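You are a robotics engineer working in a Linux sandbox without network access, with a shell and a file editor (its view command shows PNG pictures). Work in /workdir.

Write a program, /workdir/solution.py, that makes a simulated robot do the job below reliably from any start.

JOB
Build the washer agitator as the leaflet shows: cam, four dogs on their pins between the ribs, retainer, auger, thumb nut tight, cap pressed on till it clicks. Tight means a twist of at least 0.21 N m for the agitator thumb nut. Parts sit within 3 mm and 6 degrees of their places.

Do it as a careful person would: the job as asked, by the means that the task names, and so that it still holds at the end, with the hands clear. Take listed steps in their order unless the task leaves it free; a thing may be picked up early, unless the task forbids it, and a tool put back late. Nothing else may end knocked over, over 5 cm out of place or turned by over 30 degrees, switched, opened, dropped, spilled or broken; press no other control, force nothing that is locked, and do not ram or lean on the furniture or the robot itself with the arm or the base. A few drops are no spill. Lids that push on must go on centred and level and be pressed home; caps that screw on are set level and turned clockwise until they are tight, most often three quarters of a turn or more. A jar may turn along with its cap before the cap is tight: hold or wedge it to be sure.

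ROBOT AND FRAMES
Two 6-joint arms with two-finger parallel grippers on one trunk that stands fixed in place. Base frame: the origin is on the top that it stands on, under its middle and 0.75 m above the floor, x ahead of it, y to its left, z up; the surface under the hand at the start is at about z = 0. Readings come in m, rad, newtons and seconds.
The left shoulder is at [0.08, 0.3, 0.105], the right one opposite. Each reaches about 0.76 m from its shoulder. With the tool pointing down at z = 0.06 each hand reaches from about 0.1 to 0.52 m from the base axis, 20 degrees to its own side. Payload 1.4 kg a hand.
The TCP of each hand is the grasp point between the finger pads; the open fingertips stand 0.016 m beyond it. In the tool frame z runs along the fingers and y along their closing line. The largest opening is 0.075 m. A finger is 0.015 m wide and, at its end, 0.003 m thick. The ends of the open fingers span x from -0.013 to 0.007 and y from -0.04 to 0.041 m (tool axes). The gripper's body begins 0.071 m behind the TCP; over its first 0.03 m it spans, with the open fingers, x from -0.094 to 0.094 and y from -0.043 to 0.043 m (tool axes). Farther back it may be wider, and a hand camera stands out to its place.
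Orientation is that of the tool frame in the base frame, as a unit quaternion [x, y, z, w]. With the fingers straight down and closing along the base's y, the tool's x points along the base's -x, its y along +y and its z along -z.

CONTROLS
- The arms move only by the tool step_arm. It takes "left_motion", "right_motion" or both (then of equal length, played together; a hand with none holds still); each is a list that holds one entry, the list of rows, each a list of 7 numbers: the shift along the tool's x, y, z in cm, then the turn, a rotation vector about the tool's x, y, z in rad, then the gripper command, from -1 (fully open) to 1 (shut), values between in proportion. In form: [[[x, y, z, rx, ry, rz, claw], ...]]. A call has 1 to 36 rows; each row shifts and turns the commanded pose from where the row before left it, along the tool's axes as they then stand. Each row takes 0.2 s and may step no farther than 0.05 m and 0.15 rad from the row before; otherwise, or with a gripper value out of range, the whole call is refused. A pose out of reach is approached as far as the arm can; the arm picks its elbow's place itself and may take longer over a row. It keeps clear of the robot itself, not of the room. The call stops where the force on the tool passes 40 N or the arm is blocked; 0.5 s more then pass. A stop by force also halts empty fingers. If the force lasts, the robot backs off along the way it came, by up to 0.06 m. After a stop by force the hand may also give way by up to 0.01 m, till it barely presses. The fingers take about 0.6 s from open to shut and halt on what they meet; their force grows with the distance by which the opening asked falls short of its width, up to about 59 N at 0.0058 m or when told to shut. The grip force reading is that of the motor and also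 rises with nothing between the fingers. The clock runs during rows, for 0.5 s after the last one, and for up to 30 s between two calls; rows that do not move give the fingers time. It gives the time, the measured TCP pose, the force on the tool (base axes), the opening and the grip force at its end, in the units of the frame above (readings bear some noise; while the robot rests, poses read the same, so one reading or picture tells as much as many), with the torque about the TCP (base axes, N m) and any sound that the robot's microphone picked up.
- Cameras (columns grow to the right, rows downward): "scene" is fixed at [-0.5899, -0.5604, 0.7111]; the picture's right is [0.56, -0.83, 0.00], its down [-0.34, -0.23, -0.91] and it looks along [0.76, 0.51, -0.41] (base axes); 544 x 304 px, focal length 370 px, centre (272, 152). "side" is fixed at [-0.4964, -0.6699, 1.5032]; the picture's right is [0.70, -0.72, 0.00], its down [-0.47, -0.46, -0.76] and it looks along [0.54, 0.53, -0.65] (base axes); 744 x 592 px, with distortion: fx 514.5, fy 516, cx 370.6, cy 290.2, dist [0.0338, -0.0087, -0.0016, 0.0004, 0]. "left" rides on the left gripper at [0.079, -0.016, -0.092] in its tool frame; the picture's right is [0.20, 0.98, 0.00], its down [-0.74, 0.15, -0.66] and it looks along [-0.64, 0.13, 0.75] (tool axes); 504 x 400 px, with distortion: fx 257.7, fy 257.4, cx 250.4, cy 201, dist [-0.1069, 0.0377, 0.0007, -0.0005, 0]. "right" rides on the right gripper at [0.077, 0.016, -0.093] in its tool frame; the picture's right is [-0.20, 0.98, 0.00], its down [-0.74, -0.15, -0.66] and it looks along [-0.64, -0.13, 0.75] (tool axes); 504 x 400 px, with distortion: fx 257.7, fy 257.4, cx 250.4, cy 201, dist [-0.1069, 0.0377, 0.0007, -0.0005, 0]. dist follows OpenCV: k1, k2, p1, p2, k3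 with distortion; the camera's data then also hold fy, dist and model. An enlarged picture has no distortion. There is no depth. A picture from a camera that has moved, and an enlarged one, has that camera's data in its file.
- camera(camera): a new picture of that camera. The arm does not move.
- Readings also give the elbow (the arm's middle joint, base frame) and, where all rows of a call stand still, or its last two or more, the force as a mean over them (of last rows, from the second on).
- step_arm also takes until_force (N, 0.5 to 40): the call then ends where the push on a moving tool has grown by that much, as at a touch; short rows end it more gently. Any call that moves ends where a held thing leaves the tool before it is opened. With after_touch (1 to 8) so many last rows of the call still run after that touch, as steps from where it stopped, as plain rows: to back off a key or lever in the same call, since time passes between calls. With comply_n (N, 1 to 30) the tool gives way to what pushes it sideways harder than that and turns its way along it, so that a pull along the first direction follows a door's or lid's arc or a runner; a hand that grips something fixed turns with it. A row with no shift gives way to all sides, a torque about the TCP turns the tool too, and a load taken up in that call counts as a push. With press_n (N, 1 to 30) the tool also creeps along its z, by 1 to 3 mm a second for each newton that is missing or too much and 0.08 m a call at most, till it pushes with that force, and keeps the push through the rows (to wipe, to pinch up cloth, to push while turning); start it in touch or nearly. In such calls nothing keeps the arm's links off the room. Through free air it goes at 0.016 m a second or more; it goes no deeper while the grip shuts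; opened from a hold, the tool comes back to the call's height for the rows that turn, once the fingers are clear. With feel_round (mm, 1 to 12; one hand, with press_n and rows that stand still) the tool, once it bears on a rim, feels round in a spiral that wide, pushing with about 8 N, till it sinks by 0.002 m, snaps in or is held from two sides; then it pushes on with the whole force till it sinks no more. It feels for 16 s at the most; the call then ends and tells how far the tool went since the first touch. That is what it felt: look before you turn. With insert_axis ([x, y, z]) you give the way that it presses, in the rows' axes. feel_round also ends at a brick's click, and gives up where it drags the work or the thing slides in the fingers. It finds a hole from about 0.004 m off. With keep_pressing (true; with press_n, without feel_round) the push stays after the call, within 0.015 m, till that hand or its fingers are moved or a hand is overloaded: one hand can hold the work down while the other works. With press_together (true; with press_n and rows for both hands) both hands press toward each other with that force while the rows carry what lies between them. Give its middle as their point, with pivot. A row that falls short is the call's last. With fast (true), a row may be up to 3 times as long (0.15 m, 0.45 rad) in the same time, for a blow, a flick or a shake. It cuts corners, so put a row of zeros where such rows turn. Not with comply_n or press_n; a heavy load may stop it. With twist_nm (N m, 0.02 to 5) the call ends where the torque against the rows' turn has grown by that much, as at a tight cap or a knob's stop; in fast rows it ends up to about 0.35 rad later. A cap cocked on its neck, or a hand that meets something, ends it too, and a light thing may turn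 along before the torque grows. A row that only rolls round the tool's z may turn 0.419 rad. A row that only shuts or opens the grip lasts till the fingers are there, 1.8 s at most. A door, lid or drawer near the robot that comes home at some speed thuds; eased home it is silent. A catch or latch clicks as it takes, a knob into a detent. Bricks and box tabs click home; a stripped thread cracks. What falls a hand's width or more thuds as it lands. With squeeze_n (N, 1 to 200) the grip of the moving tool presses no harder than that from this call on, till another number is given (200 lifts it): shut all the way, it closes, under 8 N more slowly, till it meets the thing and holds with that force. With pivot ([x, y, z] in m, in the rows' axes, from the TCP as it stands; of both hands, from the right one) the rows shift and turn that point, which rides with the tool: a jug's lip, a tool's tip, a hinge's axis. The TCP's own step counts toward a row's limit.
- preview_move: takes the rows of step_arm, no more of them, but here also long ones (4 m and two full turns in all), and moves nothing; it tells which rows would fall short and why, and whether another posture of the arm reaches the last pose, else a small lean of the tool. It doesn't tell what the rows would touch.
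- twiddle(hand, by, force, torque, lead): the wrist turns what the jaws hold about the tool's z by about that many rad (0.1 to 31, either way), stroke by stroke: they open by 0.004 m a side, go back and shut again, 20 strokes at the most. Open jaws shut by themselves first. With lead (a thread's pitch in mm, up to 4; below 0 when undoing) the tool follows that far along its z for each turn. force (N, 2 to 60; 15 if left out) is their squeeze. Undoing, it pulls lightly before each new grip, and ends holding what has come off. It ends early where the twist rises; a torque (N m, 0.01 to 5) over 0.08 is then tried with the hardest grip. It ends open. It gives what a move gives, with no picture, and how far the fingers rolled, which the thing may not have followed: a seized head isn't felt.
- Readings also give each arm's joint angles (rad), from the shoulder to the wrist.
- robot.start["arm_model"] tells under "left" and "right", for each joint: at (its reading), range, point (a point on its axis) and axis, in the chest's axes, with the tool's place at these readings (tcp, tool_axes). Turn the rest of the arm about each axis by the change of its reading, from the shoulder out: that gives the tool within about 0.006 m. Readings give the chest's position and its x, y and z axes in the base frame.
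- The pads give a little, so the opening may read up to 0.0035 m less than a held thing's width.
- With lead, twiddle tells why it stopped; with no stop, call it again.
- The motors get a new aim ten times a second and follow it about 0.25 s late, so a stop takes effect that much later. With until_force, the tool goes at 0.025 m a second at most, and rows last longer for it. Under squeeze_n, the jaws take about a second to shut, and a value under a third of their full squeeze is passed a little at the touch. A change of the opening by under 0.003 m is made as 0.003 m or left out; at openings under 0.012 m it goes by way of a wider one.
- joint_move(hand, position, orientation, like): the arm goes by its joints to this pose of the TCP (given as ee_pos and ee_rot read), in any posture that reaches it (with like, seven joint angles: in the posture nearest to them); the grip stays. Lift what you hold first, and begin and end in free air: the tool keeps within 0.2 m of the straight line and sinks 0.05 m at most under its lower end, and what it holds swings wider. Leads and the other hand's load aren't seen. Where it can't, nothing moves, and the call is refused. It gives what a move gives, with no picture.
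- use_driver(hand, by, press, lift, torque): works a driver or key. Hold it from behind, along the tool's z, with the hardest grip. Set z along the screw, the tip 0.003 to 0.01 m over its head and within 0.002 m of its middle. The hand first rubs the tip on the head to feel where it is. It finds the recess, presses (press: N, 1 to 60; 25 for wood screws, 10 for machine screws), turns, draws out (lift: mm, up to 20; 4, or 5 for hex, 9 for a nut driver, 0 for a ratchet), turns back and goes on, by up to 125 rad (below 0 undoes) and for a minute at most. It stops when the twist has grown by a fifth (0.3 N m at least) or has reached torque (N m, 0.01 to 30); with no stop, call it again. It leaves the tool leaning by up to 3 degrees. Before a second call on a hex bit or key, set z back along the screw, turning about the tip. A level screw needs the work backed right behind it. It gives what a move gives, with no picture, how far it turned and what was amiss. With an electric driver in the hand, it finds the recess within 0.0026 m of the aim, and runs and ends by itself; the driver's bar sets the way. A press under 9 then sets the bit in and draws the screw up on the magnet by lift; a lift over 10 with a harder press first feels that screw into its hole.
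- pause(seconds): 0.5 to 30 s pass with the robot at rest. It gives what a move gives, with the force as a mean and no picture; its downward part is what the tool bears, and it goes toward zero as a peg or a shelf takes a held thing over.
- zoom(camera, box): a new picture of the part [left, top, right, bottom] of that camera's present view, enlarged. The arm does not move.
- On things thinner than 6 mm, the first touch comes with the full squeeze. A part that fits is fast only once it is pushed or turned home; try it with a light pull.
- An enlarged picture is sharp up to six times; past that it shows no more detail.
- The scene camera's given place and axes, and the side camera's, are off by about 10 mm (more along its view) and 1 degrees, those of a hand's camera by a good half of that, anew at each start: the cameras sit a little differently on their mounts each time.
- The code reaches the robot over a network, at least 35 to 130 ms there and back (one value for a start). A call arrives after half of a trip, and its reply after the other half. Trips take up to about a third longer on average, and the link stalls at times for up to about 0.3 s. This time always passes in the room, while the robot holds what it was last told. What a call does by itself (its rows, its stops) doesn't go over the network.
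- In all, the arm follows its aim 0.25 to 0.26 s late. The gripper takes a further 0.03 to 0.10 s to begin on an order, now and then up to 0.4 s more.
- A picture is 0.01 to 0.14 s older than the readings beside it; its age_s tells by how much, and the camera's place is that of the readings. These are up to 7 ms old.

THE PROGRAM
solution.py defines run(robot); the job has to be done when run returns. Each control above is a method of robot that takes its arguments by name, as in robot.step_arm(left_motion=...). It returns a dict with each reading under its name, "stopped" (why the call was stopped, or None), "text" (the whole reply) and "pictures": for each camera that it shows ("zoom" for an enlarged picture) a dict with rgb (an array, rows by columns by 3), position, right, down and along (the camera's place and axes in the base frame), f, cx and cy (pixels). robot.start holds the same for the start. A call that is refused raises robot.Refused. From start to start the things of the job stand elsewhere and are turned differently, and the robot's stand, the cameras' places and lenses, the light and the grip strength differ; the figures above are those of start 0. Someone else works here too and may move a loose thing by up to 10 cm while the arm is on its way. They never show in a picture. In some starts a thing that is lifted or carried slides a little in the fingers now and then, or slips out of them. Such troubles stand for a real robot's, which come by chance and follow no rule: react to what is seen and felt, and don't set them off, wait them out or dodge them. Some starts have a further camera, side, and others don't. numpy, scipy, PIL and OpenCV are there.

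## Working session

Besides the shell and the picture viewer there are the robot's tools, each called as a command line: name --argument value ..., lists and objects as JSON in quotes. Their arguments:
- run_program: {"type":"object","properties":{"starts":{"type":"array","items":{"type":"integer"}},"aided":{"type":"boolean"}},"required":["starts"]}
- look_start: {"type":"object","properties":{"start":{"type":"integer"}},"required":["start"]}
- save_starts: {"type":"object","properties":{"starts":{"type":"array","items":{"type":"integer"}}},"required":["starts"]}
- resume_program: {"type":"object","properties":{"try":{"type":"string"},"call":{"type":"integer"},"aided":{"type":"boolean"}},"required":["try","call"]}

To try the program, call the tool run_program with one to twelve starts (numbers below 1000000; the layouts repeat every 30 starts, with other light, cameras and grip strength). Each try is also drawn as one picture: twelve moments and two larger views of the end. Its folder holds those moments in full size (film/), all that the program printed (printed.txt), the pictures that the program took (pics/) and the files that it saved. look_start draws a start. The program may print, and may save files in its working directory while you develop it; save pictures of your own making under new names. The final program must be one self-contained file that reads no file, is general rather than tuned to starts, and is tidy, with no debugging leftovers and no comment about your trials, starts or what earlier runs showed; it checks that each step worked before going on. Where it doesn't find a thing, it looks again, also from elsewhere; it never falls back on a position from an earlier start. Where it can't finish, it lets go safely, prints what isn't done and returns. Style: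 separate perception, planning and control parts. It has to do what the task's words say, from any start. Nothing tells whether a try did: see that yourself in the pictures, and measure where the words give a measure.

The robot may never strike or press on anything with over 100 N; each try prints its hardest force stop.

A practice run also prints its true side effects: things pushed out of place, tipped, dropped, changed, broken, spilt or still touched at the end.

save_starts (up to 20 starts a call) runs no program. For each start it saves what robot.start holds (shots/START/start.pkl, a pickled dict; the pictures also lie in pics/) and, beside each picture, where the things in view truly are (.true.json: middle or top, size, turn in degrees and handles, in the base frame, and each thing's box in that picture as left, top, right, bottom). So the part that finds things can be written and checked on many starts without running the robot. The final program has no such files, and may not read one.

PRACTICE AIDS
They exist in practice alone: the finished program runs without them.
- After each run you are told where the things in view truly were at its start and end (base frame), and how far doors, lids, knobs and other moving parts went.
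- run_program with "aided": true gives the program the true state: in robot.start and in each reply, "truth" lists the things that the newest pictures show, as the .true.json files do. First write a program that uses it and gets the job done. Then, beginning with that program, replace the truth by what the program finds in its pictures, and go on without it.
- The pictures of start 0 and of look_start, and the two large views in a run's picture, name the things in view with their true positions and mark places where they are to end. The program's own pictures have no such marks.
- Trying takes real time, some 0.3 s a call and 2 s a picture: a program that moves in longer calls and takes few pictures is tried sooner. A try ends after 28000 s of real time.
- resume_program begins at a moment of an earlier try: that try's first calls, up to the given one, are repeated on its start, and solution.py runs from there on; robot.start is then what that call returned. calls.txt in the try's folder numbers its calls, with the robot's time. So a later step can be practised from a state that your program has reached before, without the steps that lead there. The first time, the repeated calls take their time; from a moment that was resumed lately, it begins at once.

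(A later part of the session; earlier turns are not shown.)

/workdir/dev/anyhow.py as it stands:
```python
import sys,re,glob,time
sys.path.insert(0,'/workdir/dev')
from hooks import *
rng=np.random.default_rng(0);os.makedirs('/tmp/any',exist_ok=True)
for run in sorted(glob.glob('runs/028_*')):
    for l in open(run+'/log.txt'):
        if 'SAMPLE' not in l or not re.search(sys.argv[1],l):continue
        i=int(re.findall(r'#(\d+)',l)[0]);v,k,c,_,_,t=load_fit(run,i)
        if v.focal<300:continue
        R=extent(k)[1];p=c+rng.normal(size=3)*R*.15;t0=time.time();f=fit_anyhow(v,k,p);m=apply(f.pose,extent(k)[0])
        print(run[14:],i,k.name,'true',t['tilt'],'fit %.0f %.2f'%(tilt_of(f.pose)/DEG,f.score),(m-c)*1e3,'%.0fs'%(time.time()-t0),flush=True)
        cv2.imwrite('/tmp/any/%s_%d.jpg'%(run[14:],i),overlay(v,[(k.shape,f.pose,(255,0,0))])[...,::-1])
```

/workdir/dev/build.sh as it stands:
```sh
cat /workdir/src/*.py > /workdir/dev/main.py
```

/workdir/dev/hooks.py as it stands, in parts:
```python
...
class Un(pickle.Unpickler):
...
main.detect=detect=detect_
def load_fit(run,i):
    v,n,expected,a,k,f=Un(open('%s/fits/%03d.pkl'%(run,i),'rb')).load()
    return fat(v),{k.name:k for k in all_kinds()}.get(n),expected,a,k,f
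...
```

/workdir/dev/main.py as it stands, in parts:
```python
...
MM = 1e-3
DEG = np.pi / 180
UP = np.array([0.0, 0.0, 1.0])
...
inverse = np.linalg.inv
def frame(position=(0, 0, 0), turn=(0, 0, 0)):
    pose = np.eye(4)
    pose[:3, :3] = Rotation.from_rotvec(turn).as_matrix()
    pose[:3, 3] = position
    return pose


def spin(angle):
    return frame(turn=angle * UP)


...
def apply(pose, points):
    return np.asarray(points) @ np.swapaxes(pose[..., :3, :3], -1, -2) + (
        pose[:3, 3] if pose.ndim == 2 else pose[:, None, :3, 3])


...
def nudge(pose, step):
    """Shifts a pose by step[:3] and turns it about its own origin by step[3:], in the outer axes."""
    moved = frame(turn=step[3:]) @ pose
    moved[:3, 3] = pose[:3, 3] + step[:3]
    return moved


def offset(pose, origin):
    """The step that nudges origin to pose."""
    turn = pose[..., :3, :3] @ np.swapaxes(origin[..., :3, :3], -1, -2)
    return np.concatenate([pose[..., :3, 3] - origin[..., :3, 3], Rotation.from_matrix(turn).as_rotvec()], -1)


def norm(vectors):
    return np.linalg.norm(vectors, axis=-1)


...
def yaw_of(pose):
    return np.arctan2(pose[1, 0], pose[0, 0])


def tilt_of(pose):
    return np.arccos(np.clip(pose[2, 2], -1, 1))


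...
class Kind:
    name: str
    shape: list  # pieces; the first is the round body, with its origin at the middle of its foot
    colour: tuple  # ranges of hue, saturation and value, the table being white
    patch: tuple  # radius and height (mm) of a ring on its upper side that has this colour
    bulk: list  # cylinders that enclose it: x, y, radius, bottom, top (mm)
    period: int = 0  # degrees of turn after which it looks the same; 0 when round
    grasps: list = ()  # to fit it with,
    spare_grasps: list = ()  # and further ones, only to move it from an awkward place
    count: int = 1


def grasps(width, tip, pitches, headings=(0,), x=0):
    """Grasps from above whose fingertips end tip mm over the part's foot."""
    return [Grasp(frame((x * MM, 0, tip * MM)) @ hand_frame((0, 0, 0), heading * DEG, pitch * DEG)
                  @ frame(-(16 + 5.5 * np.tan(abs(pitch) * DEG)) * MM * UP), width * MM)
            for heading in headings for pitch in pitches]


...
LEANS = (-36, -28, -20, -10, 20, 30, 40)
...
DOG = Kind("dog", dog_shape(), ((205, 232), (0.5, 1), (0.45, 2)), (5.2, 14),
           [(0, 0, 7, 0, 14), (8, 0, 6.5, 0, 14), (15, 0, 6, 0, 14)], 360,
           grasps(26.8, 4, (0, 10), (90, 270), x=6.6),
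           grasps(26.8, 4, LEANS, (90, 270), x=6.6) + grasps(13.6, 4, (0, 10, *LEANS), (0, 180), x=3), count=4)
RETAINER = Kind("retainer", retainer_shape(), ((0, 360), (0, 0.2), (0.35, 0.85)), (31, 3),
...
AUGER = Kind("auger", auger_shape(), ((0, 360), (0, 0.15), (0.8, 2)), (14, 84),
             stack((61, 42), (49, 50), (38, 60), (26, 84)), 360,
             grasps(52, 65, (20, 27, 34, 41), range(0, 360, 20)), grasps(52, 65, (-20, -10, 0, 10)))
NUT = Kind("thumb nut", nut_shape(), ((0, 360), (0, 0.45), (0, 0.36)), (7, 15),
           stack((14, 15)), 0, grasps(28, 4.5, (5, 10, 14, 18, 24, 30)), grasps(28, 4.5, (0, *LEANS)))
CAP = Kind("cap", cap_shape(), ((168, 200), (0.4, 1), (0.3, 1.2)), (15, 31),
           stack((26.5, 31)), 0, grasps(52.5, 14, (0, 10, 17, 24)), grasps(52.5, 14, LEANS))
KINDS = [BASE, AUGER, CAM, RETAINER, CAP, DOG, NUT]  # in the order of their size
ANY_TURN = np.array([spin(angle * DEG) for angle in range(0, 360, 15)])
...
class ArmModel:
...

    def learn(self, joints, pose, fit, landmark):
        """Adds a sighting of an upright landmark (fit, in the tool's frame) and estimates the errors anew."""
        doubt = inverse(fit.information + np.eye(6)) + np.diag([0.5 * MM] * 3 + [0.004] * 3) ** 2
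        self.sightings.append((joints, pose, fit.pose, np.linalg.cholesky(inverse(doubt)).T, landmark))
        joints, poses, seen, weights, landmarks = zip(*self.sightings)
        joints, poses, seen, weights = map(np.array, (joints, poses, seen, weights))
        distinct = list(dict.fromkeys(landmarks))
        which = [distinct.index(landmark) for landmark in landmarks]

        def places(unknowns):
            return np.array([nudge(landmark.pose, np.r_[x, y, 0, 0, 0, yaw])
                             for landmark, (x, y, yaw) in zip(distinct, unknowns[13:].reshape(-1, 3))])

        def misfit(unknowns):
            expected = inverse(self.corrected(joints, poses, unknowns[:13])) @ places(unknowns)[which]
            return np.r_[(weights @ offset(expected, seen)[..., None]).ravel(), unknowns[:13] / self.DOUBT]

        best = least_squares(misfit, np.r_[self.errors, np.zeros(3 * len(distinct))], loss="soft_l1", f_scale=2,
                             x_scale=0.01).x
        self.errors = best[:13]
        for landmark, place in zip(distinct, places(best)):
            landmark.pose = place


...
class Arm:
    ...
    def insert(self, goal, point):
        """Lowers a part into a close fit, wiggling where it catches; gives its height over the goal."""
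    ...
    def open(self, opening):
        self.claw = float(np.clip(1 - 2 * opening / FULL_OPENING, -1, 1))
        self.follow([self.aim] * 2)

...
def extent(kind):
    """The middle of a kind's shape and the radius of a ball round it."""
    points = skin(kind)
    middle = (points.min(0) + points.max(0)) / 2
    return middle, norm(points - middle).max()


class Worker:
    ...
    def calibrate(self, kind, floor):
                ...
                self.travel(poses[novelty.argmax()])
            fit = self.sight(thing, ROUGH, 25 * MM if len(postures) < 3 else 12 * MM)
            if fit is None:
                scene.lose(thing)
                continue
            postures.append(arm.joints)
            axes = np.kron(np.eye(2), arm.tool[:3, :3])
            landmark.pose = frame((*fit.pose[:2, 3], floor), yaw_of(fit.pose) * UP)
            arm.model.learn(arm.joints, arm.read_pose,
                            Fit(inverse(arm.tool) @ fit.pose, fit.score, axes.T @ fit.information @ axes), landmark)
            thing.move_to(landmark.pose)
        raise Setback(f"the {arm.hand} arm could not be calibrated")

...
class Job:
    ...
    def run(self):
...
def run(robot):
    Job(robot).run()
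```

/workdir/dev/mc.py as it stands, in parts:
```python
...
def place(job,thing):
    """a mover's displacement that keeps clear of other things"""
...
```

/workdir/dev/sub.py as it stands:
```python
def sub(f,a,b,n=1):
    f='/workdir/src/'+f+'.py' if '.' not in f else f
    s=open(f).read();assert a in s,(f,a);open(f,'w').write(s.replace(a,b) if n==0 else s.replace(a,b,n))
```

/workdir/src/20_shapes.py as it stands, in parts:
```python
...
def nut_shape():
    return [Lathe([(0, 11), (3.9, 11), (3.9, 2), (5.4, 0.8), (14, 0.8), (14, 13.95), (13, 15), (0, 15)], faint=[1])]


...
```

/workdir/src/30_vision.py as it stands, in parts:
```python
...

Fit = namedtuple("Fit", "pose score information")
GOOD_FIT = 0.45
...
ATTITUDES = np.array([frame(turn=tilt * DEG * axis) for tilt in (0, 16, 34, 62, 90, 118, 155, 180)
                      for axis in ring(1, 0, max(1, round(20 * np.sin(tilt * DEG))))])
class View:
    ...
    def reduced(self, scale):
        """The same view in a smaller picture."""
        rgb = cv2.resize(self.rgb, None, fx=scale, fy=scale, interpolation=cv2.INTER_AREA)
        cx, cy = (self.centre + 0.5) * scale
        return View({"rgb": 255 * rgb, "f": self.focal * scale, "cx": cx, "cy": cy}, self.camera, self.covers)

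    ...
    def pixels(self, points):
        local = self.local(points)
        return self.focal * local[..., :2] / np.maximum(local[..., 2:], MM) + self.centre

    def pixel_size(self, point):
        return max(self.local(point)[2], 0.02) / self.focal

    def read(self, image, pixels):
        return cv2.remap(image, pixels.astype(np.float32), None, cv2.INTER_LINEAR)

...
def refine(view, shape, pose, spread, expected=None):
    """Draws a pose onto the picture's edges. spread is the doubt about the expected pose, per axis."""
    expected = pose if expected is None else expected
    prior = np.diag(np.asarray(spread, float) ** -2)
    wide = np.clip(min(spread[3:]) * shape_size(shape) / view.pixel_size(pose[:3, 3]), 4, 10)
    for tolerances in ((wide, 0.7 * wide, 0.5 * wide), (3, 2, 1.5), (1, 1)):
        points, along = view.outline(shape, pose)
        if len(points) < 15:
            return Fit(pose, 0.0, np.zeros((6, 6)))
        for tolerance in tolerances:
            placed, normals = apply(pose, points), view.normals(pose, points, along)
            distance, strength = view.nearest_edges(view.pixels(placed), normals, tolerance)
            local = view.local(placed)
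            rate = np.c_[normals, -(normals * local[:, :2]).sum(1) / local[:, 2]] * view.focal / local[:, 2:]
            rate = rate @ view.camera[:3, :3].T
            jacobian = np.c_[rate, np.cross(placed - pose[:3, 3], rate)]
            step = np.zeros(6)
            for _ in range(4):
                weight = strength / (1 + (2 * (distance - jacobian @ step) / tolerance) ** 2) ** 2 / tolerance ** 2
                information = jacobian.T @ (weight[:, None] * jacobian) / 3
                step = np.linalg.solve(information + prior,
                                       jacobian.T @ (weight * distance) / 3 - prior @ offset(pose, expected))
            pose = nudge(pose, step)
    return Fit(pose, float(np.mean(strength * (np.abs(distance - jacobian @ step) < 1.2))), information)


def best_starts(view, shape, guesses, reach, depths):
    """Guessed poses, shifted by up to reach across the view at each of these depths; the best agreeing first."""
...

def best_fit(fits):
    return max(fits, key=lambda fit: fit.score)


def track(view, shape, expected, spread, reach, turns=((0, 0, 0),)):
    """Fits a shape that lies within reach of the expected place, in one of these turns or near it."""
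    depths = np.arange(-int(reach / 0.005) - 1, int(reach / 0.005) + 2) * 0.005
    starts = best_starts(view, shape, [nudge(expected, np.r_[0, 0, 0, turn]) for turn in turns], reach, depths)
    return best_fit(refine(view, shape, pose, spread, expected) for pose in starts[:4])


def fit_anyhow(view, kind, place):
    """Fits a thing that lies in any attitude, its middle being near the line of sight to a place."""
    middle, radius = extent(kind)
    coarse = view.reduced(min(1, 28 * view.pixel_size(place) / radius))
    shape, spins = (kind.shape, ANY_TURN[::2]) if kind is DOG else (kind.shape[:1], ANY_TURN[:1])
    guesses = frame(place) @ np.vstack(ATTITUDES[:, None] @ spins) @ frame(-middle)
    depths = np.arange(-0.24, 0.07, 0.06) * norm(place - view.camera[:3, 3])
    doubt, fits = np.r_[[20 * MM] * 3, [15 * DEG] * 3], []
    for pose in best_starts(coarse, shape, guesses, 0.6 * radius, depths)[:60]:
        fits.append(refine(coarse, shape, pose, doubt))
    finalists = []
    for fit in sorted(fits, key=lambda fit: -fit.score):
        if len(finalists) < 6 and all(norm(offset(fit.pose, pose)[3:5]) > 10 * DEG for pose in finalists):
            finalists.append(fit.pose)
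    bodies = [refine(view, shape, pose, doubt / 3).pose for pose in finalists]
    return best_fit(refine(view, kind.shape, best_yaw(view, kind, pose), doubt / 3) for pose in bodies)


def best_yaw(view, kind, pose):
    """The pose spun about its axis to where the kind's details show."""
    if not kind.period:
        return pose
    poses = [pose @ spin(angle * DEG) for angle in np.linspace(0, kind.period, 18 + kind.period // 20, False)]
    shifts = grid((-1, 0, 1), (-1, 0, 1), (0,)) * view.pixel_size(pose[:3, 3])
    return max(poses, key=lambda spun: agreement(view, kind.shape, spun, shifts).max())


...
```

View /tmp/m.png

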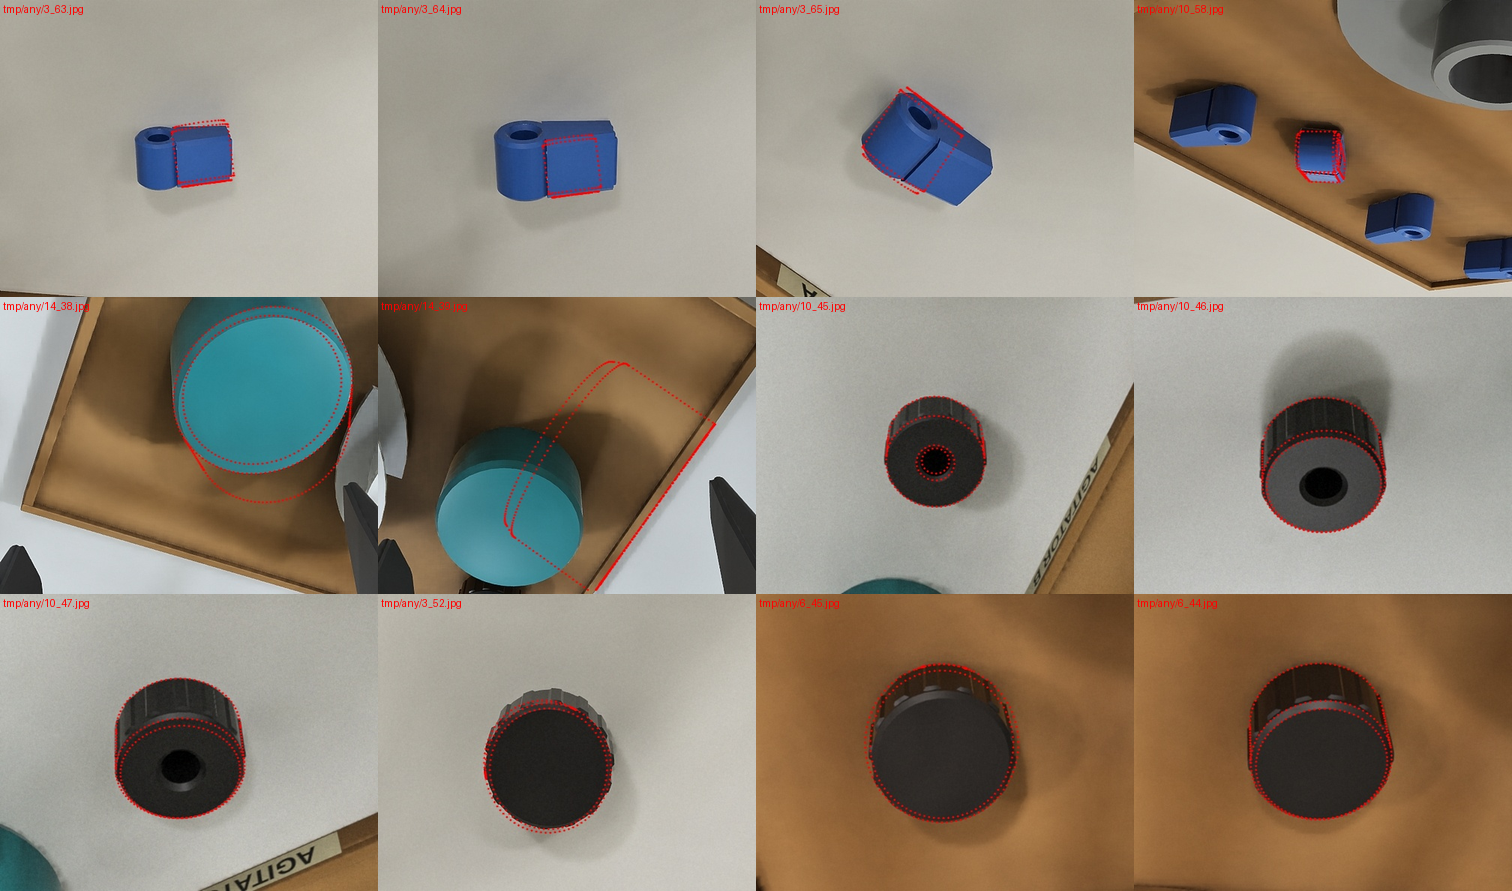

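```bash
cd /workdir && cat > /tmp/e.py <<'E'
import sys;sys.path.insert(0,'/workdir/dev')
from sub import sub
sub('20_shapes','''[(0, 11), (3.9, 11), (3.9, 2), (5.4, 0.8), (14, 0.8), (14, 13.95), (13, 15), (0, 15)], faint=[1])''','''[(0, 11), (3.9, 11), (3.9, 1.4), (5.4, 0), (13, 0), (14, 0.8), (14, 13.95), (13, 15), (0, 15)], faint=[1])''')
s=open('/workdir/src/30_vision.py').read()
a=s.index('def best_fit(');b=s.index('def best_yaw(')
s=s[:a]+'''def track(view, shape, expected, spread, reach, turns=((0, 0, 0),)):
    """Fits a shape that lies within reach of the expected place, in one of these turns or near it."""
    depths = np.arange(-int(reach / 0.005) - 1, int(reach / 0.005) + 2) * 0.005
    starts = best_starts(view, shape, [nudge(expected, np.r_[0, 0, 0, turn]) for turn in turns], reach, depths)
    return max((refine(view, shape, pose, spread, expected) for pose in starts[:4]), key=lambda fit: fit.score)


def fit_anyhow(view, kind, place):
    """Fits a thing that may lean or lie on its side, its middle being near the line of sight to a place."""
    middle, radius = extent(kind)
    turns = ATTITUDES[ATTITUDES[:, 2, 2] > np.cos(kind.upset * DEG) - 0.01]
    shape = kind.shape if kind is DOG else kind.shape[:1]
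    if kind is DOG:
        turns = np.array([turn for turn in np.vstack(turns[:, None] @ ANY_TURN[::2]) if abs(turn[2, 0]) < 0.5])
    coarse = view.reduced(min(1, 28 * view.pixel_size(place) / radius))
    depths = np.arange(-0.24, 0.07, 0.06) * norm(place - view.camera[:3, 3])
    starts = best_starts(coarse, shape, frame(place) @ turns @ frame(-middle), 0.6 * radius, depths)
    doubt, finalists = np.r_[[20 * MM] * 3, [15 * DEG] * 3], []
    for fit in sorted((refine(coarse, shape, pose, doubt) for pose in starts[:100]), key=lambda fit: -fit.support):
        if len(finalists) < 6 and all(norm(offset(fit.pose, pose) / doubt) > 0.4 for pose in finalists):
            finalists.append(fit.pose @ spin(-yaw_of(fit.pose) * (kind is not DOG)))
    bodies = [refine(view, shape, pose, doubt / 3).pose for pose in finalists]
    return max((refine(view, kind.shape, best_yaw(view, kind, pose), doubt / 3) for pose in bodies),
               key=lambda fit: fit.support)


'''+s[b:]
s=s.replace('''Fit = namedtuple("Fit", "pose score information")''','''Fit = namedtuple("Fit", "pose score support information")  # the share of its edges that show; how much they explain''')
s=s.replace("Fit(pose, 0.0, np.zeros((6, 6)))","Fit(pose, 0.0, 0.0, np.zeros((6, 6)))")
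s=s.replace('''    return Fit(pose, float(np.mean(strength * (np.abs(distance - jacobian @ step) < 1.2))), information)
''','''    found = strength * (np.abs(distance - jacobian @ step) < 1.2)
    distinct = np.unique(view.pixels(placed) // 4, axis=0, return_index=True)[1]
    return Fit(pose, found.mean(), found.mean() * found[distinct].sum(), information)
''')
s=s.replace('''        if len(finalists) < 6 and all(norm(offset(fit.pose, pose) / doubt) > 0.4 for pose in finalists):
            finalists.append(fit.pose @ spin(-yaw_of(fit.pose) * (kind is not DOG)))
''','''        marks = apply(fit.pose, [middle + radius * UP, middle - radius * UP])
        if len(finalists) < 8 and all(norm(marks - other).max() > 0.2 * radius for other, _ in finalists):
            finalists.append((marks, fit.pose))
''').replace("for pose in finalists]\n    return max((refine(view, kind.shape","for _, pose in finalists]\n    return max((refine(view, kind.shape")
open('/workdir/src/30_vision.py','w').write(s)
sub('70_skills','''            arm.model.learn(arm.joints, arm.read_pose,
                            Fit(inverse(arm.tool) @ fit.pose, fit.score, axes.T @ fit.information @ axes), landmark)
''','''            arm.model.learn(arm.joints, arm.read_pose, inverse(arm.tool) @ fit.pose, axes.T @ fit.information @ axes,
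                            landmark)
''')
sub('40_model','''    def learn(self, joints, pose, fit, landmark):
        """Adds a sighting of an upright landmark (fit, in the tool's frame) and estimates the errors anew."""
        doubt = inverse(fit.information + np.eye(6))''','''    def learn(self, joints, pose, seen, information, landmark):
        """Adds a sighting of an upright landmark, given in the tool's frame, and estimates the errors anew."""
        doubt = inverse(information + np.eye(6))''')
sub('40_model','(joints, pose, fit.pose, np','(joints, pose, seen, np')
sub('25_kinds','''    count: int = 1
''','''    upset: int = 40  # degrees by which it may be tilted and still be picked up
    count: int = 1
''')
sub('25_kinds','(0, 180), x=3), count=4)','(0, 180), x=3), upset=90, count=4)')
sub('25_kinds','grasps(28, 4.5, (0, *LEANS)))','grasps(28, 4.5, (0, *LEANS)), upset=180)')
sub('25_kinds','grasps(52.5, 14, LEANS))','grasps(52.5, 14, LEANS), upset=180)')
sub('dev/hooks.py',"def load_fit(run,i):","""class OldFit(tuple):
    def __new__(c,*a):return main.Fit(*a) if len(a)==4 else main.Fit(a[0],a[1],0,a[2])
Un.find_class=lambda s,m,n:OldFit if n=='Fit' else pickle.Unpickler.find_class(s,m,n)
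def load_fit(run,i):""")
sub('dev/anyhow.py',"if v.focal<300:continue","if v.focal<300 or k is AUGER or (run[14:],i) in(('14',38),('14',39)):continue")
sub('dev/anyhow.py',"""print(run[14:],i,k.name,'true',t['tilt'],'fit %.0f %.2f'%(tilt_of(f.pose)/DEG,f.score),(m-c)*1e3,'%.0fs'%(time.time()-t0),flush=True)""","""e=min(abs(tilt_of(f.pose)/DEG-t['tilt']),abs(180-tilt_of(f.pose)/DEG-t['tilt']) if k is DOG else 999)
        if e>3 or norm(m-c)>.008:print('\\nBAD',run[14:],i,k.name,'true',t['tilt'],'fit %.0f %.2f'%(tilt_of(f.pose)/DEG,f.score),(m-c)*1e3,'%.0fs'%(time.time()-t0),flush=True)
        else:print(k.name[:3],'%.2f'%f.score,end='; ')""")
E
python3 /tmp/e.py; sh dev/build.sh; (python3 dev/anyhow.py 'dog' > /tmp/a1 2>&1 &  python3 dev/anyhow.py 'cap|nut|cam|retainer|auger' >/tmp/a2 2>&1; wait); cat /tmp/a1 /tmp/a2
```

```text
dog 0.78; dog 0.79; dog 0.73; dog 0.75; dog 0.84; dog 0.81; dog 0.87; dog 0.79; dog 0.86; 
BAD 14 48 dog true 90 fit 90 0.71 [-6.2  0.9  7.2] 5s
dog 0.76; dog 0.80; dog 0.81; dog 0.75; dog 0.74; dog 0.67; dog 0.69; dog 0.72; dog 0.89; dog 0.83; dog 0.84; dog 0.74; dog 0.83; dog 0.68; dog 0.86; dog 0.87; dog 0.80; dog 0.85; dog 0.83; dog 0.71; dog 0.69; dog 0.81; dog 0.70; dog 0.76; dog 0.82; dog 0.72; dog 0.85; dog 0.89; cap 0.65; cap 0.83; cap 0.74; thu 0.51; thu 0.65; thu 0.55; cam 0.81; cam 0.80; ret 0.81; ret 0.77; ret 0.83; cap 0.87; cam 0.80; cam 0.80; cam 0.82; ret 0.79; ret 0.83; ret 0.79; 
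BAD 3 47 cap true 0 fit 2 0.84 [ 6.3 -6.5  0.6] 2s
cap 0.84; cap 0.84; thu 0.65; thu 0.63; cap 0.83; cap 0.85; cap 0.85; thu 0.71; thu 0.74; thu 0.55; cam 0.84; cam 0.83; cam 0.81; ret 0.82; ret 0.77; 
```

```bash
cd /workdir; ls; wc -l src/*.py; cat src/10_geometry.py src/20_shapes.py src/25_kinds.py
```

```text
dev
pics
runs
shots
solution.py
src
start0
tmp
  108 src/10_geometry.py
  165 src/20_shapes.py
  127 src/25_kinds.py
  257 src/30_vision.py
   97 src/40_model.py
  192 src/50_planning.py
  192 src/60_control.py
  428 src/70_skills.py
  213 src/80_job.py
 1779 total
"""Builds the washer agitator: cam, four dogs, retainer, auger, thumb nut and cap.

The hand cameras find the parts by fitting edge models to their pictures. Each arm first
calibrates its camera on its own fingers, and its joints on a part seen from several sides.
The left hand brings what the right cannot reach to a free spot; the right hand assembles.
"""
import copy
import heapq
import itertools
from collections import namedtuple
from dataclasses import dataclass, field
from functools import cached_property

import cv2
import numpy as np
from scipy.ndimage import gaussian_filter1d
from scipy.optimize import least_squares
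from scipy.spatial import ConvexHull
from scipy.spatial.transform import Rotation

MM = 1e-3
DEG = np.pi / 180
UP = np.array([0.0, 0.0, 1.0])


class Setback(Exception):
    """A step did not work out; it may be tried again."""


# ======================================================================================
# Geometry: poses are 4 x 4 matrices, alone or in stacks
# ======================================================================================

inverse = np.linalg.inv


def frame(position=(0, 0, 0), turn=(0, 0, 0)):
    pose = np.eye(4)
    pose[:3, :3] = Rotation.from_rotvec(turn).as_matrix()
    pose[:3, 3] = position
    return pose


def spin(angle):
    return frame(turn=angle * UP)


def hand_frame(position, heading, pitch):
    """The tool pointing down, its camera looking along heading, its fingers leaning that way by pitch."""
    return frame(position) @ spin(heading) @ frame(turn=(0, np.pi - pitch, 0))


def apply(pose, points):
    return np.asarray(points) @ np.swapaxes(pose[..., :3, :3], -1, -2) + (
        pose[:3, 3] if pose.ndim == 2 else pose[:, None, :3, 3])


def raised(pose, height):
    return frame(height * UP) @ pose


def nudge(pose, step):
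    """Shifts a pose by step[:3] and turns it about its own origin by step[3:], in the outer axes."""
    moved = frame(turn=step[3:]) @ pose
    moved[:3, 3] = pose[:3, 3] + step[:3]
    return moved


def offset(pose, origin):
    """The step that nudges origin to pose."""
    turn = pose[..., :3, :3] @ np.swapaxes(origin[..., :3, :3], -1, -2)
    return np.concatenate([pose[..., :3, 3] - origin[..., :3, 3], Rotation.from_matrix(turn).as_rotvec()], -1)


def norm(vectors):
    return np.linalg.norm(vectors, axis=-1)


def unit(vectors):
    return vectors / np.maximum(norm(vectors), 1e-12)[..., None]


def apart(a, b):
    """The level distance between two poses."""
    return norm(a[:2, 3] - b[:2, 3])


def yaw_of(pose):
    return np.arctan2(pose[1, 0], pose[0, 0])


def tilt_of(pose):
    return np.arccos(np.clip(pose[2, 2], -1, 1))


def levelled(pose):
    return frame(pose[:3, 3], yaw_of(pose) * UP)


def ring(radius, height, count):
    angles = np.arange(count) * 2 * np.pi / count
    return np.c_[radius * np.cos(angles), radius * np.sin(angles), np.full(count, height)]


def grid(*axes):
    return np.array(list(itertools.product(*axes)), float)


# ======================================================================================
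# Perception: shapes, given in mm. A piece has edges to look for and may hide other edges.
# ======================================================================================

class Wire:
    """An edge along a chain of corners."""

    def __init__(self, corners):
        self.corners = np.array(corners, float) * MM

    def edges(self, eye, gap):
        """Points about gap apart and the edge's direction at each."""
        sides = np.diff(self.corners, axis=0)
        run = np.r_[0, np.cumsum(norm(sides))]
        count = max(1, round(run[-1] / gap))
        at = (np.arange(count) + 0.5) * run[-1] / count
        side = np.searchsorted(run, at) - 1
        along = unit(sides)[side]
        return self.corners[side] + (at - run[side])[:, None] * along, along

    def hides(self, points, eye):
        return np.zeros(len(points), bool)


class Hull:
    """A convex solid round its corners, without edges of its own."""

    def __init__(self, corners):
        self.planes = ConvexHull(np.array(corners, float) * MM).equations

    def edges(self, eye, gap):
        return np.empty((0, 3)), np.empty((0, 3))

    def hides(self, points, eye):
        height = points @ self.planes[:, :3].T + self.planes[:, 3] + 0.1 * MM
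        climb = (eye - points) @ self.planes[:, :3].T
        crossing = -height / np.where(climb == 0, 1e-12, climb)
        enters = np.where(climb < 0, crossing, 0).max(1)
        return np.maximum(enters, 0) < np.where(climb >= 0, crossing, 1).min(1)


class Lathe:
    """A solid of revolution; its profile (radius, height) runs up the outside."""
    CELL = 0.1 * MM
    RAY_STEPS = np.r_[0.3, 0.6, 1, 1.5, np.arange(2, 20), np.arange(20, 120, 2)] * MM

    def __init__(self, profile, centre=(0, 0, 0), faint=()):
        self.profile = np.array(profile, float) * MM
        self.centre = np.array(centre, float) * MM
        self.circles = [c for i, c in enumerate(self.profile) if c[0] > 0 and i not in faint]
        outline = np.round(self.profile / self.CELL).astype(np.int32) + (0, 1)
        section = cv2.fillPoly(np.zeros(outline.max(0)[::-1] + 3, np.uint8), [outline], 1)
        self.section = cv2.erode(section, np.ones((3, 3), np.uint8)) > 0

    def edges(self, eye, gap):
        points, along = [], []
        for radius, height in self.circles:
            points.append(ring(radius, height, max(12, int(2 * np.pi * radius / gap))))
            along.append(np.cross(UP, points[-1]) / radius)
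        x, y, z = eye - self.centre
        for (r0, z0), (r1, z1) in zip(self.profile, self.profile[1:]):
            if z1 - z0 < 1.5 * MM:
                continue
            grazing = (r0 + (r1 - r0) * (z - z0) / (z1 - z0)) / max(np.hypot(x, y), MM)
            for side in (-1, 1) if abs(grazing) < 1 else ():
                outline = apply(spin(np.arctan2(y, x) + side * np.arccos(grazing)), [(r0, 0, z0), (r1, 0, z1)])
                found = Wire(outline / MM).edges(eye, gap)
                points.append(found[0])
                along.append(found[1])
        return np.vstack(points) + self.centre, np.vstack(along)

    def hides(self, points, eye):
        start, ray = points - self.centre, unit(eye - points)
        near = np.abs(np.cross(start, unit(ray * (1, 1, 0)))[:, 2]) < self.profile[:, 0].max()
        probes = (start[near, None] + ray[near, None] * self.RAY_STEPS[:, None]) / self.CELL
        rows = np.clip(probes[..., 2] + 1.5, 0, self.section.shape[0] - 1).astype(int)
        columns = np.clip(np.hypot(probes[..., 0], probes[..., 1]) + 0.5, 0, self.section.shape[1] - 1).astype(int)
        near[near] = self.section[rows, columns].any(1)
        return near


def around(corners, angle):
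    return apply(spin(angle * DEG), corners)


def base_shape():
    pieces = [Lathe([(0, 13.2), (100, 13.2), (100, 16.7), (49, 32.7), (49, 58), (45.1, 58), (45.1, 70), (43.1, 72),
                     (5, 72), (5, 111.2), (3.75, 112.2), (3.75, 150), (2.5, 151.3), (0, 151.3)])]
    fin = [(95.2, 16.7), (95.2, 31), (72, 47), (48, 55), (48, 30.7)]
    for angle in (45, 135, 225, 315):
        faces = [around([(r, side, z) for r, z in fin], angle) for side in (-1.6, 1.6)]
        pieces += [Hull(np.vstack(faces)), Wire(faces[0][:4]), Wire(faces[1][:4])]
    return pieces


DOG_SEATS = np.array([spin(angle * DEG) @ frame((29 * MM, 0, 6 * MM), 75 * DEG * UP) for angle in (0, 90, 180, 270)])


def by_each_pin(corners):
    """Corners given in a seated dog's frame, in the cam's frame."""
    return apply(DOG_SEATS, np.array(corners) * MM) / MM


def cam_shape():
    pieces = [Lathe([(5.5, 0), (43, 0), (43, 5.2), (42.6, 6), (11, 6), (11, 34.5), (9.5, 36), (5.5, 36)], faint=[0])]
    pieces += [Lathe([(0, 0), (2.6, 0), (2.6, 14.45), (1.6, 15.5), (0, 15.5)], pin) for pin, in by_each_pin([(0, 0, 0)])]
    for y in (-7.9, 7.9):
        for rib in by_each_pin([(10, y - 1, 3.8), (15, y - 1, 3.8), (15, y + 1, 3.8), (10, y + 1, 3.8)]):
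            pieces += [Hull(np.vstack([rib, rib - 4 * UP])), Wire(rib[[0, 1, 2, 3, 0]])]
    return pieces


def dog_shape():
    def tail(z, inset=0):
        return [(4.5, inset - 6.3, z), (20, inset - 4.4, z), (20, 4.4 - inset, z), (4.5, 6.3 - inset, z)]

    foot, low, high, top = tail(0, 1.15), tail(1.4), tail(12.6), tail(14, 1.15)
    return [Lathe([(3.1, 1), (4.15, 0), (6.05, 0), (6.8, 1), (6.8, 13), (6.05, 14), (4.15, 14), (3.1, 13)]),
            Hull(foot + low + high + top), Wire(foot), Wire(top),
            Wire([high[0], high[1], low[1], low[0], high[0]]), Wire([high[3], high[2], low[2], low[3], high[3]])]


def retainer_shape():
    return [Lathe([(11.8, 0), (41, 0), (41, 3), (16, 3), (16, 16.2), (15.2, 17), (11.8, 17)])]


def auger_shape():
    turns = np.linspace(0, 1.15, 81)
    flight = np.c_[61 * np.cos(2 * np.pi * turns), 61 * np.sin(2 * np.pi * turns), 6.5 + 30 * turns]
    rims = np.array([flight, flight - 2 * UP])
    blade = np.vstack([rims, rims * (0.75, 0.75, 1)])
    return [Lathe([(0, 0), (49, 0), (49, 46), (26, 64), (26, 76), (23, 76), (23, 82.5), (21.5, 84), (4.5, 84),
                   (4.5, 79), (0, 79)], faint=[9]),
            *map(Wire, rims), *(Hull(np.vstack(blade[:, i:i + 5:2])) for i in range(0, 80, 4))]


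def nut_shape():
    return [Lathe([(0, 11), (3.9, 11), (3.9, 1.4), (5.4, 0), (13, 0), (14, 0.8), (14, 13.95), (13, 15), (0, 15)], faint=[1])]


def cap_shape():
    return [Lathe([(0, 26), (23.3, 26), (23.3, 0), (26.25, 0), (26.25, 26), (24.9, 29.1), (0, 31)], faint=[1])]


FULL_OPENING = 75 * MM
FINGER_OUTLINE = [(6.3, 21.4, -46), (6, 7.4, -11.5), (5.7, 2.6, 15.8), (4.9, 0, 15.7), (-6.5, 0, 15.2),
                  (-27.5, 0.4, -10), (-48.5, 2, -33)]
FINGER_SECTIONS = [(16, -6, 3), (-11, -28, 7.5), (-46, -66, 21.5), (-57, -94, 24)]  # z, back edge's x, thickness
PALM = [(-94, 10), (-43, 43), (-90, -57)]


def both_fingers(corners, opening):
    """Corners measured from a pad, placed on either finger."""
    placed = np.array(corners, float) + (0, opening / MM / 2, 0)
    return [placed, placed * (1, -1, 1)]


def hand_cover(opening):
    """What the hand hides from its camera, with a narrow border."""
    sections = [[(x, y, z + 0.7) for x in (6.8, back - 1) for y in (-0.4, thickness + 0.7)]
                for z, back, thickness in FINGER_SECTIONS]
    fingers = [Hull(corners) for a, b in zip(sections, sections[1:]) for corners in both_fingers(a + b, opening)]
    return fingers + [Hull(grid(PALM[0], (-70, 70), PALM[2]))]


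# ======================================================================================
# The parts
# ======================================================================================

Grasp = namedtuple("Grasp", "tool width")  # the tool's pose in the part's frame, and the width between the pads


@dataclass(eq=False)
class Kind:
    name: str
    shape: list  # pieces; the first is the round body, with its origin at the middle of its foot
    colour: tuple  # ranges of hue, saturation and value, the table being white
    patch: tuple  # radius and height (mm) of a ring on its upper side that has this colour
    bulk: list  # cylinders that enclose it: x, y, radius, bottom, top (mm)
    period: int = 0  # degrees of turn after which it looks the same; 0 when round
    grasps: list = ()  # to fit it with,
    spare_grasps: list = ()  # and further ones, only to move it from an awkward place
    upset: int = 40  # degrees by which it may be tilted and still be picked up
    count: int = 1


def grasps(width, tip, pitches, headings=(0,), x=0):
    """Grasps from above whose fingertips end tip mm over the part's foot."""
    return [Grasp(frame((x * MM, 0, tip * MM)) @ hand_frame((0, 0, 0), heading * DEG, pitch * DEG)
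                  @ frame(-(16 + 5.5 * np.tan(abs(pitch) * DEG)) * MM * UP), width * MM)
            for heading in headings for pitch in pitches]


def stack(*tiers):
    """Coaxial cylinders from the foot up, each given by its radius and top."""
    return [(0, 0, radius, 0, top) for radius, top in tiers]


LEANS = (-36, -28, -20, -10, 20, 30, 40)
BASE = Kind("base", base_shape(), ((185, 240), (0.1, 0.6), (0.2, 0.85)), (80, 23),
            stack((100, 34), (92, 45), (72, 56), (49, 72), (5, 151)), 90)
CAM = Kind("cam", cam_shape(), ((38, 62), (0.45, 1), (0.6, 2)), (38, 6),
           stack((43, 6), (11, 36)) + [(x, y, 2.6, 6, z) for x, y, z in np.vstack(
               by_each_pin([(0, 0, 15), (12.5, -7.9, 4), (12.5, 7.9, 4)]))],
           90, grasps(22, 21, (0, 9, 13, 18, 24), range(0, 90, 15)), grasps(22, 21, LEANS, range(0, 90, 30)))
DOG = Kind("dog", dog_shape(), ((205, 232), (0.5, 1), (0.45, 2)), (5.2, 14),
           [(0, 0, 7, 0, 14), (8, 0, 6.5, 0, 14), (15, 0, 6, 0, 14)], 360,
           grasps(26.8, 4, (0, 10), (90, 270), x=6.6),
           grasps(26.8, 4, LEANS, (90, 270), x=6.6) + grasps(13.6, 4, (0, 10, *LEANS), (0, 180), x=3), upset=90, count=4)
RETAINER = Kind("retainer", retainer_shape(), ((0, 360), (0, 0.2), (0.35, 0.85)), (31, 3),
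                stack((41, 3), (16, 17)), 0, grasps(32, 5.5, (0, 10, 17, 24)), grasps(32, 5.5, LEANS))
AUGER = Kind("auger", auger_shape(), ((0, 360), (0, 0.15), (0.8, 2)), (14, 84),
             stack((61, 42), (49, 50), (38, 60), (26, 84)), 360,
             grasps(52, 65, (20, 27, 34, 41), range(0, 360, 20)), grasps(52, 65, (-20, -10, 0, 10)))
NUT = Kind("thumb nut", nut_shape(), ((0, 360), (0, 0.45), (0, 0.36)), (7, 15),
           stack((14, 15)), 0, grasps(28, 4.5, (5, 10, 14, 18, 24, 30)), grasps(28, 4.5, (0, *LEANS)), upset=180)
CAP = Kind("cap", cap_shape(), ((168, 200), (0.4, 1), (0.3, 1.2)), (15, 31),
           stack((26.5, 31)), 0, grasps(52.5, 14, (0, 10, 17, 24)), grasps(52.5, 14, LEANS), upset=180)
KINDS = [BASE, AUGER, CAM, RETAINER, CAP, DOG, NUT]  # in the order of their size

ANY_TURN = np.array([spin(angle * DEG) for angle in range(0, 360, 15)])
HUB_GRASPS = grasps(22, 25, (0, 10, 20))  # to turn the cam with the dogs on it
NUT_SEAT = 84 * MM  # over the auger's foot, when screwed home


class Fitting:
    """How a part goes onto its guide, in heights over its seat (mm).

    At clear it passes over the guide, at looks it is sighted together with it, at mouth the close fit begins.
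    """

    def __init__(self, guide, seats, clear, looks, mouth):
        self.guide, self.seats = guide, seats
        self.clear, self.looks, self.mouth = clear * MM, np.array(looks) * MM, mouth * MM


FITTINGS = {
    CAM: Fitting(BASE, raised(ANY_TURN, 72 * MM), 93, (93, 83), 79),
    DOG: Fitting(CAM, DOG_SEATS, 30, (30, 20), 15.5),
    RETAINER: Fitting(CAM, raised(ANY_TURN, 21.5 * MM), 72, (72, 25), 14.5),
    AUGER: Fitting(BASE, raised(ANY_TURN, 58 * MM), 107, (46,), 40),
    NUT: Fitting(AUGER, raised(ANY_TURN, NUT_SEAT + 6 * MM), 18, (18, 8), 3.5),
    CAP: Fitting(AUGER, raised(ANY_TURN, 77 * MM), 37, (37, 14), 7),
}


@dataclass(eq=False)
class Thing:
    kind: Kind
    pose: np.ndarray
    riders: list = field(default_factory=list)  # the parts that are fitted onto it

    def move_to(self, pose):
        for rider in self.riders:
            rider.move_to(levelled(pose) @ inverse(levelled(self.pose)) @ rider.pose)
        self.pose = pose

    def with_riders(self):
        return [self] + [thing for rider in self.riders for thing in rider.with_riders()]


class Scene:
    """The things outside the hands. Of one that is sought, the pose only tells where to begin looking."""

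    def __init__(self):
        sides = {BASE: -0.14, AUGER: -0.44, CAP: -0.44, NUT: -0.44, CAM: 0.27, RETAINER: 0.27, DOG: 0.27}
        self.sought = [Thing(kind, frame((0.28, sides[kind], 0))) for kind in KINDS for _ in range(kind.count)]
        self.standing = []

    def things(self, *spared):
        return [thing for root in self.standing for thing in root.with_riders() if thing not in spared]

    def loose(self, kind):
        return [thing for thing in self.standing if thing.kind is kind]

    def fitted(self, kind):
        return [thing for base in self.loose(BASE) for thing in base.with_riders() if thing.kind is kind]

    def lose(self, thing):
        self.standing.remove(thing)
        self.sought.append(thing)

    def find(self, thing, pose):
        thing.move_to(pose)
        self.sought.remove(thing)
        self.standing.append(thing)

    def join(self, part, guide):
        self.standing.remove(part)
        guide.riders.append(part)
```

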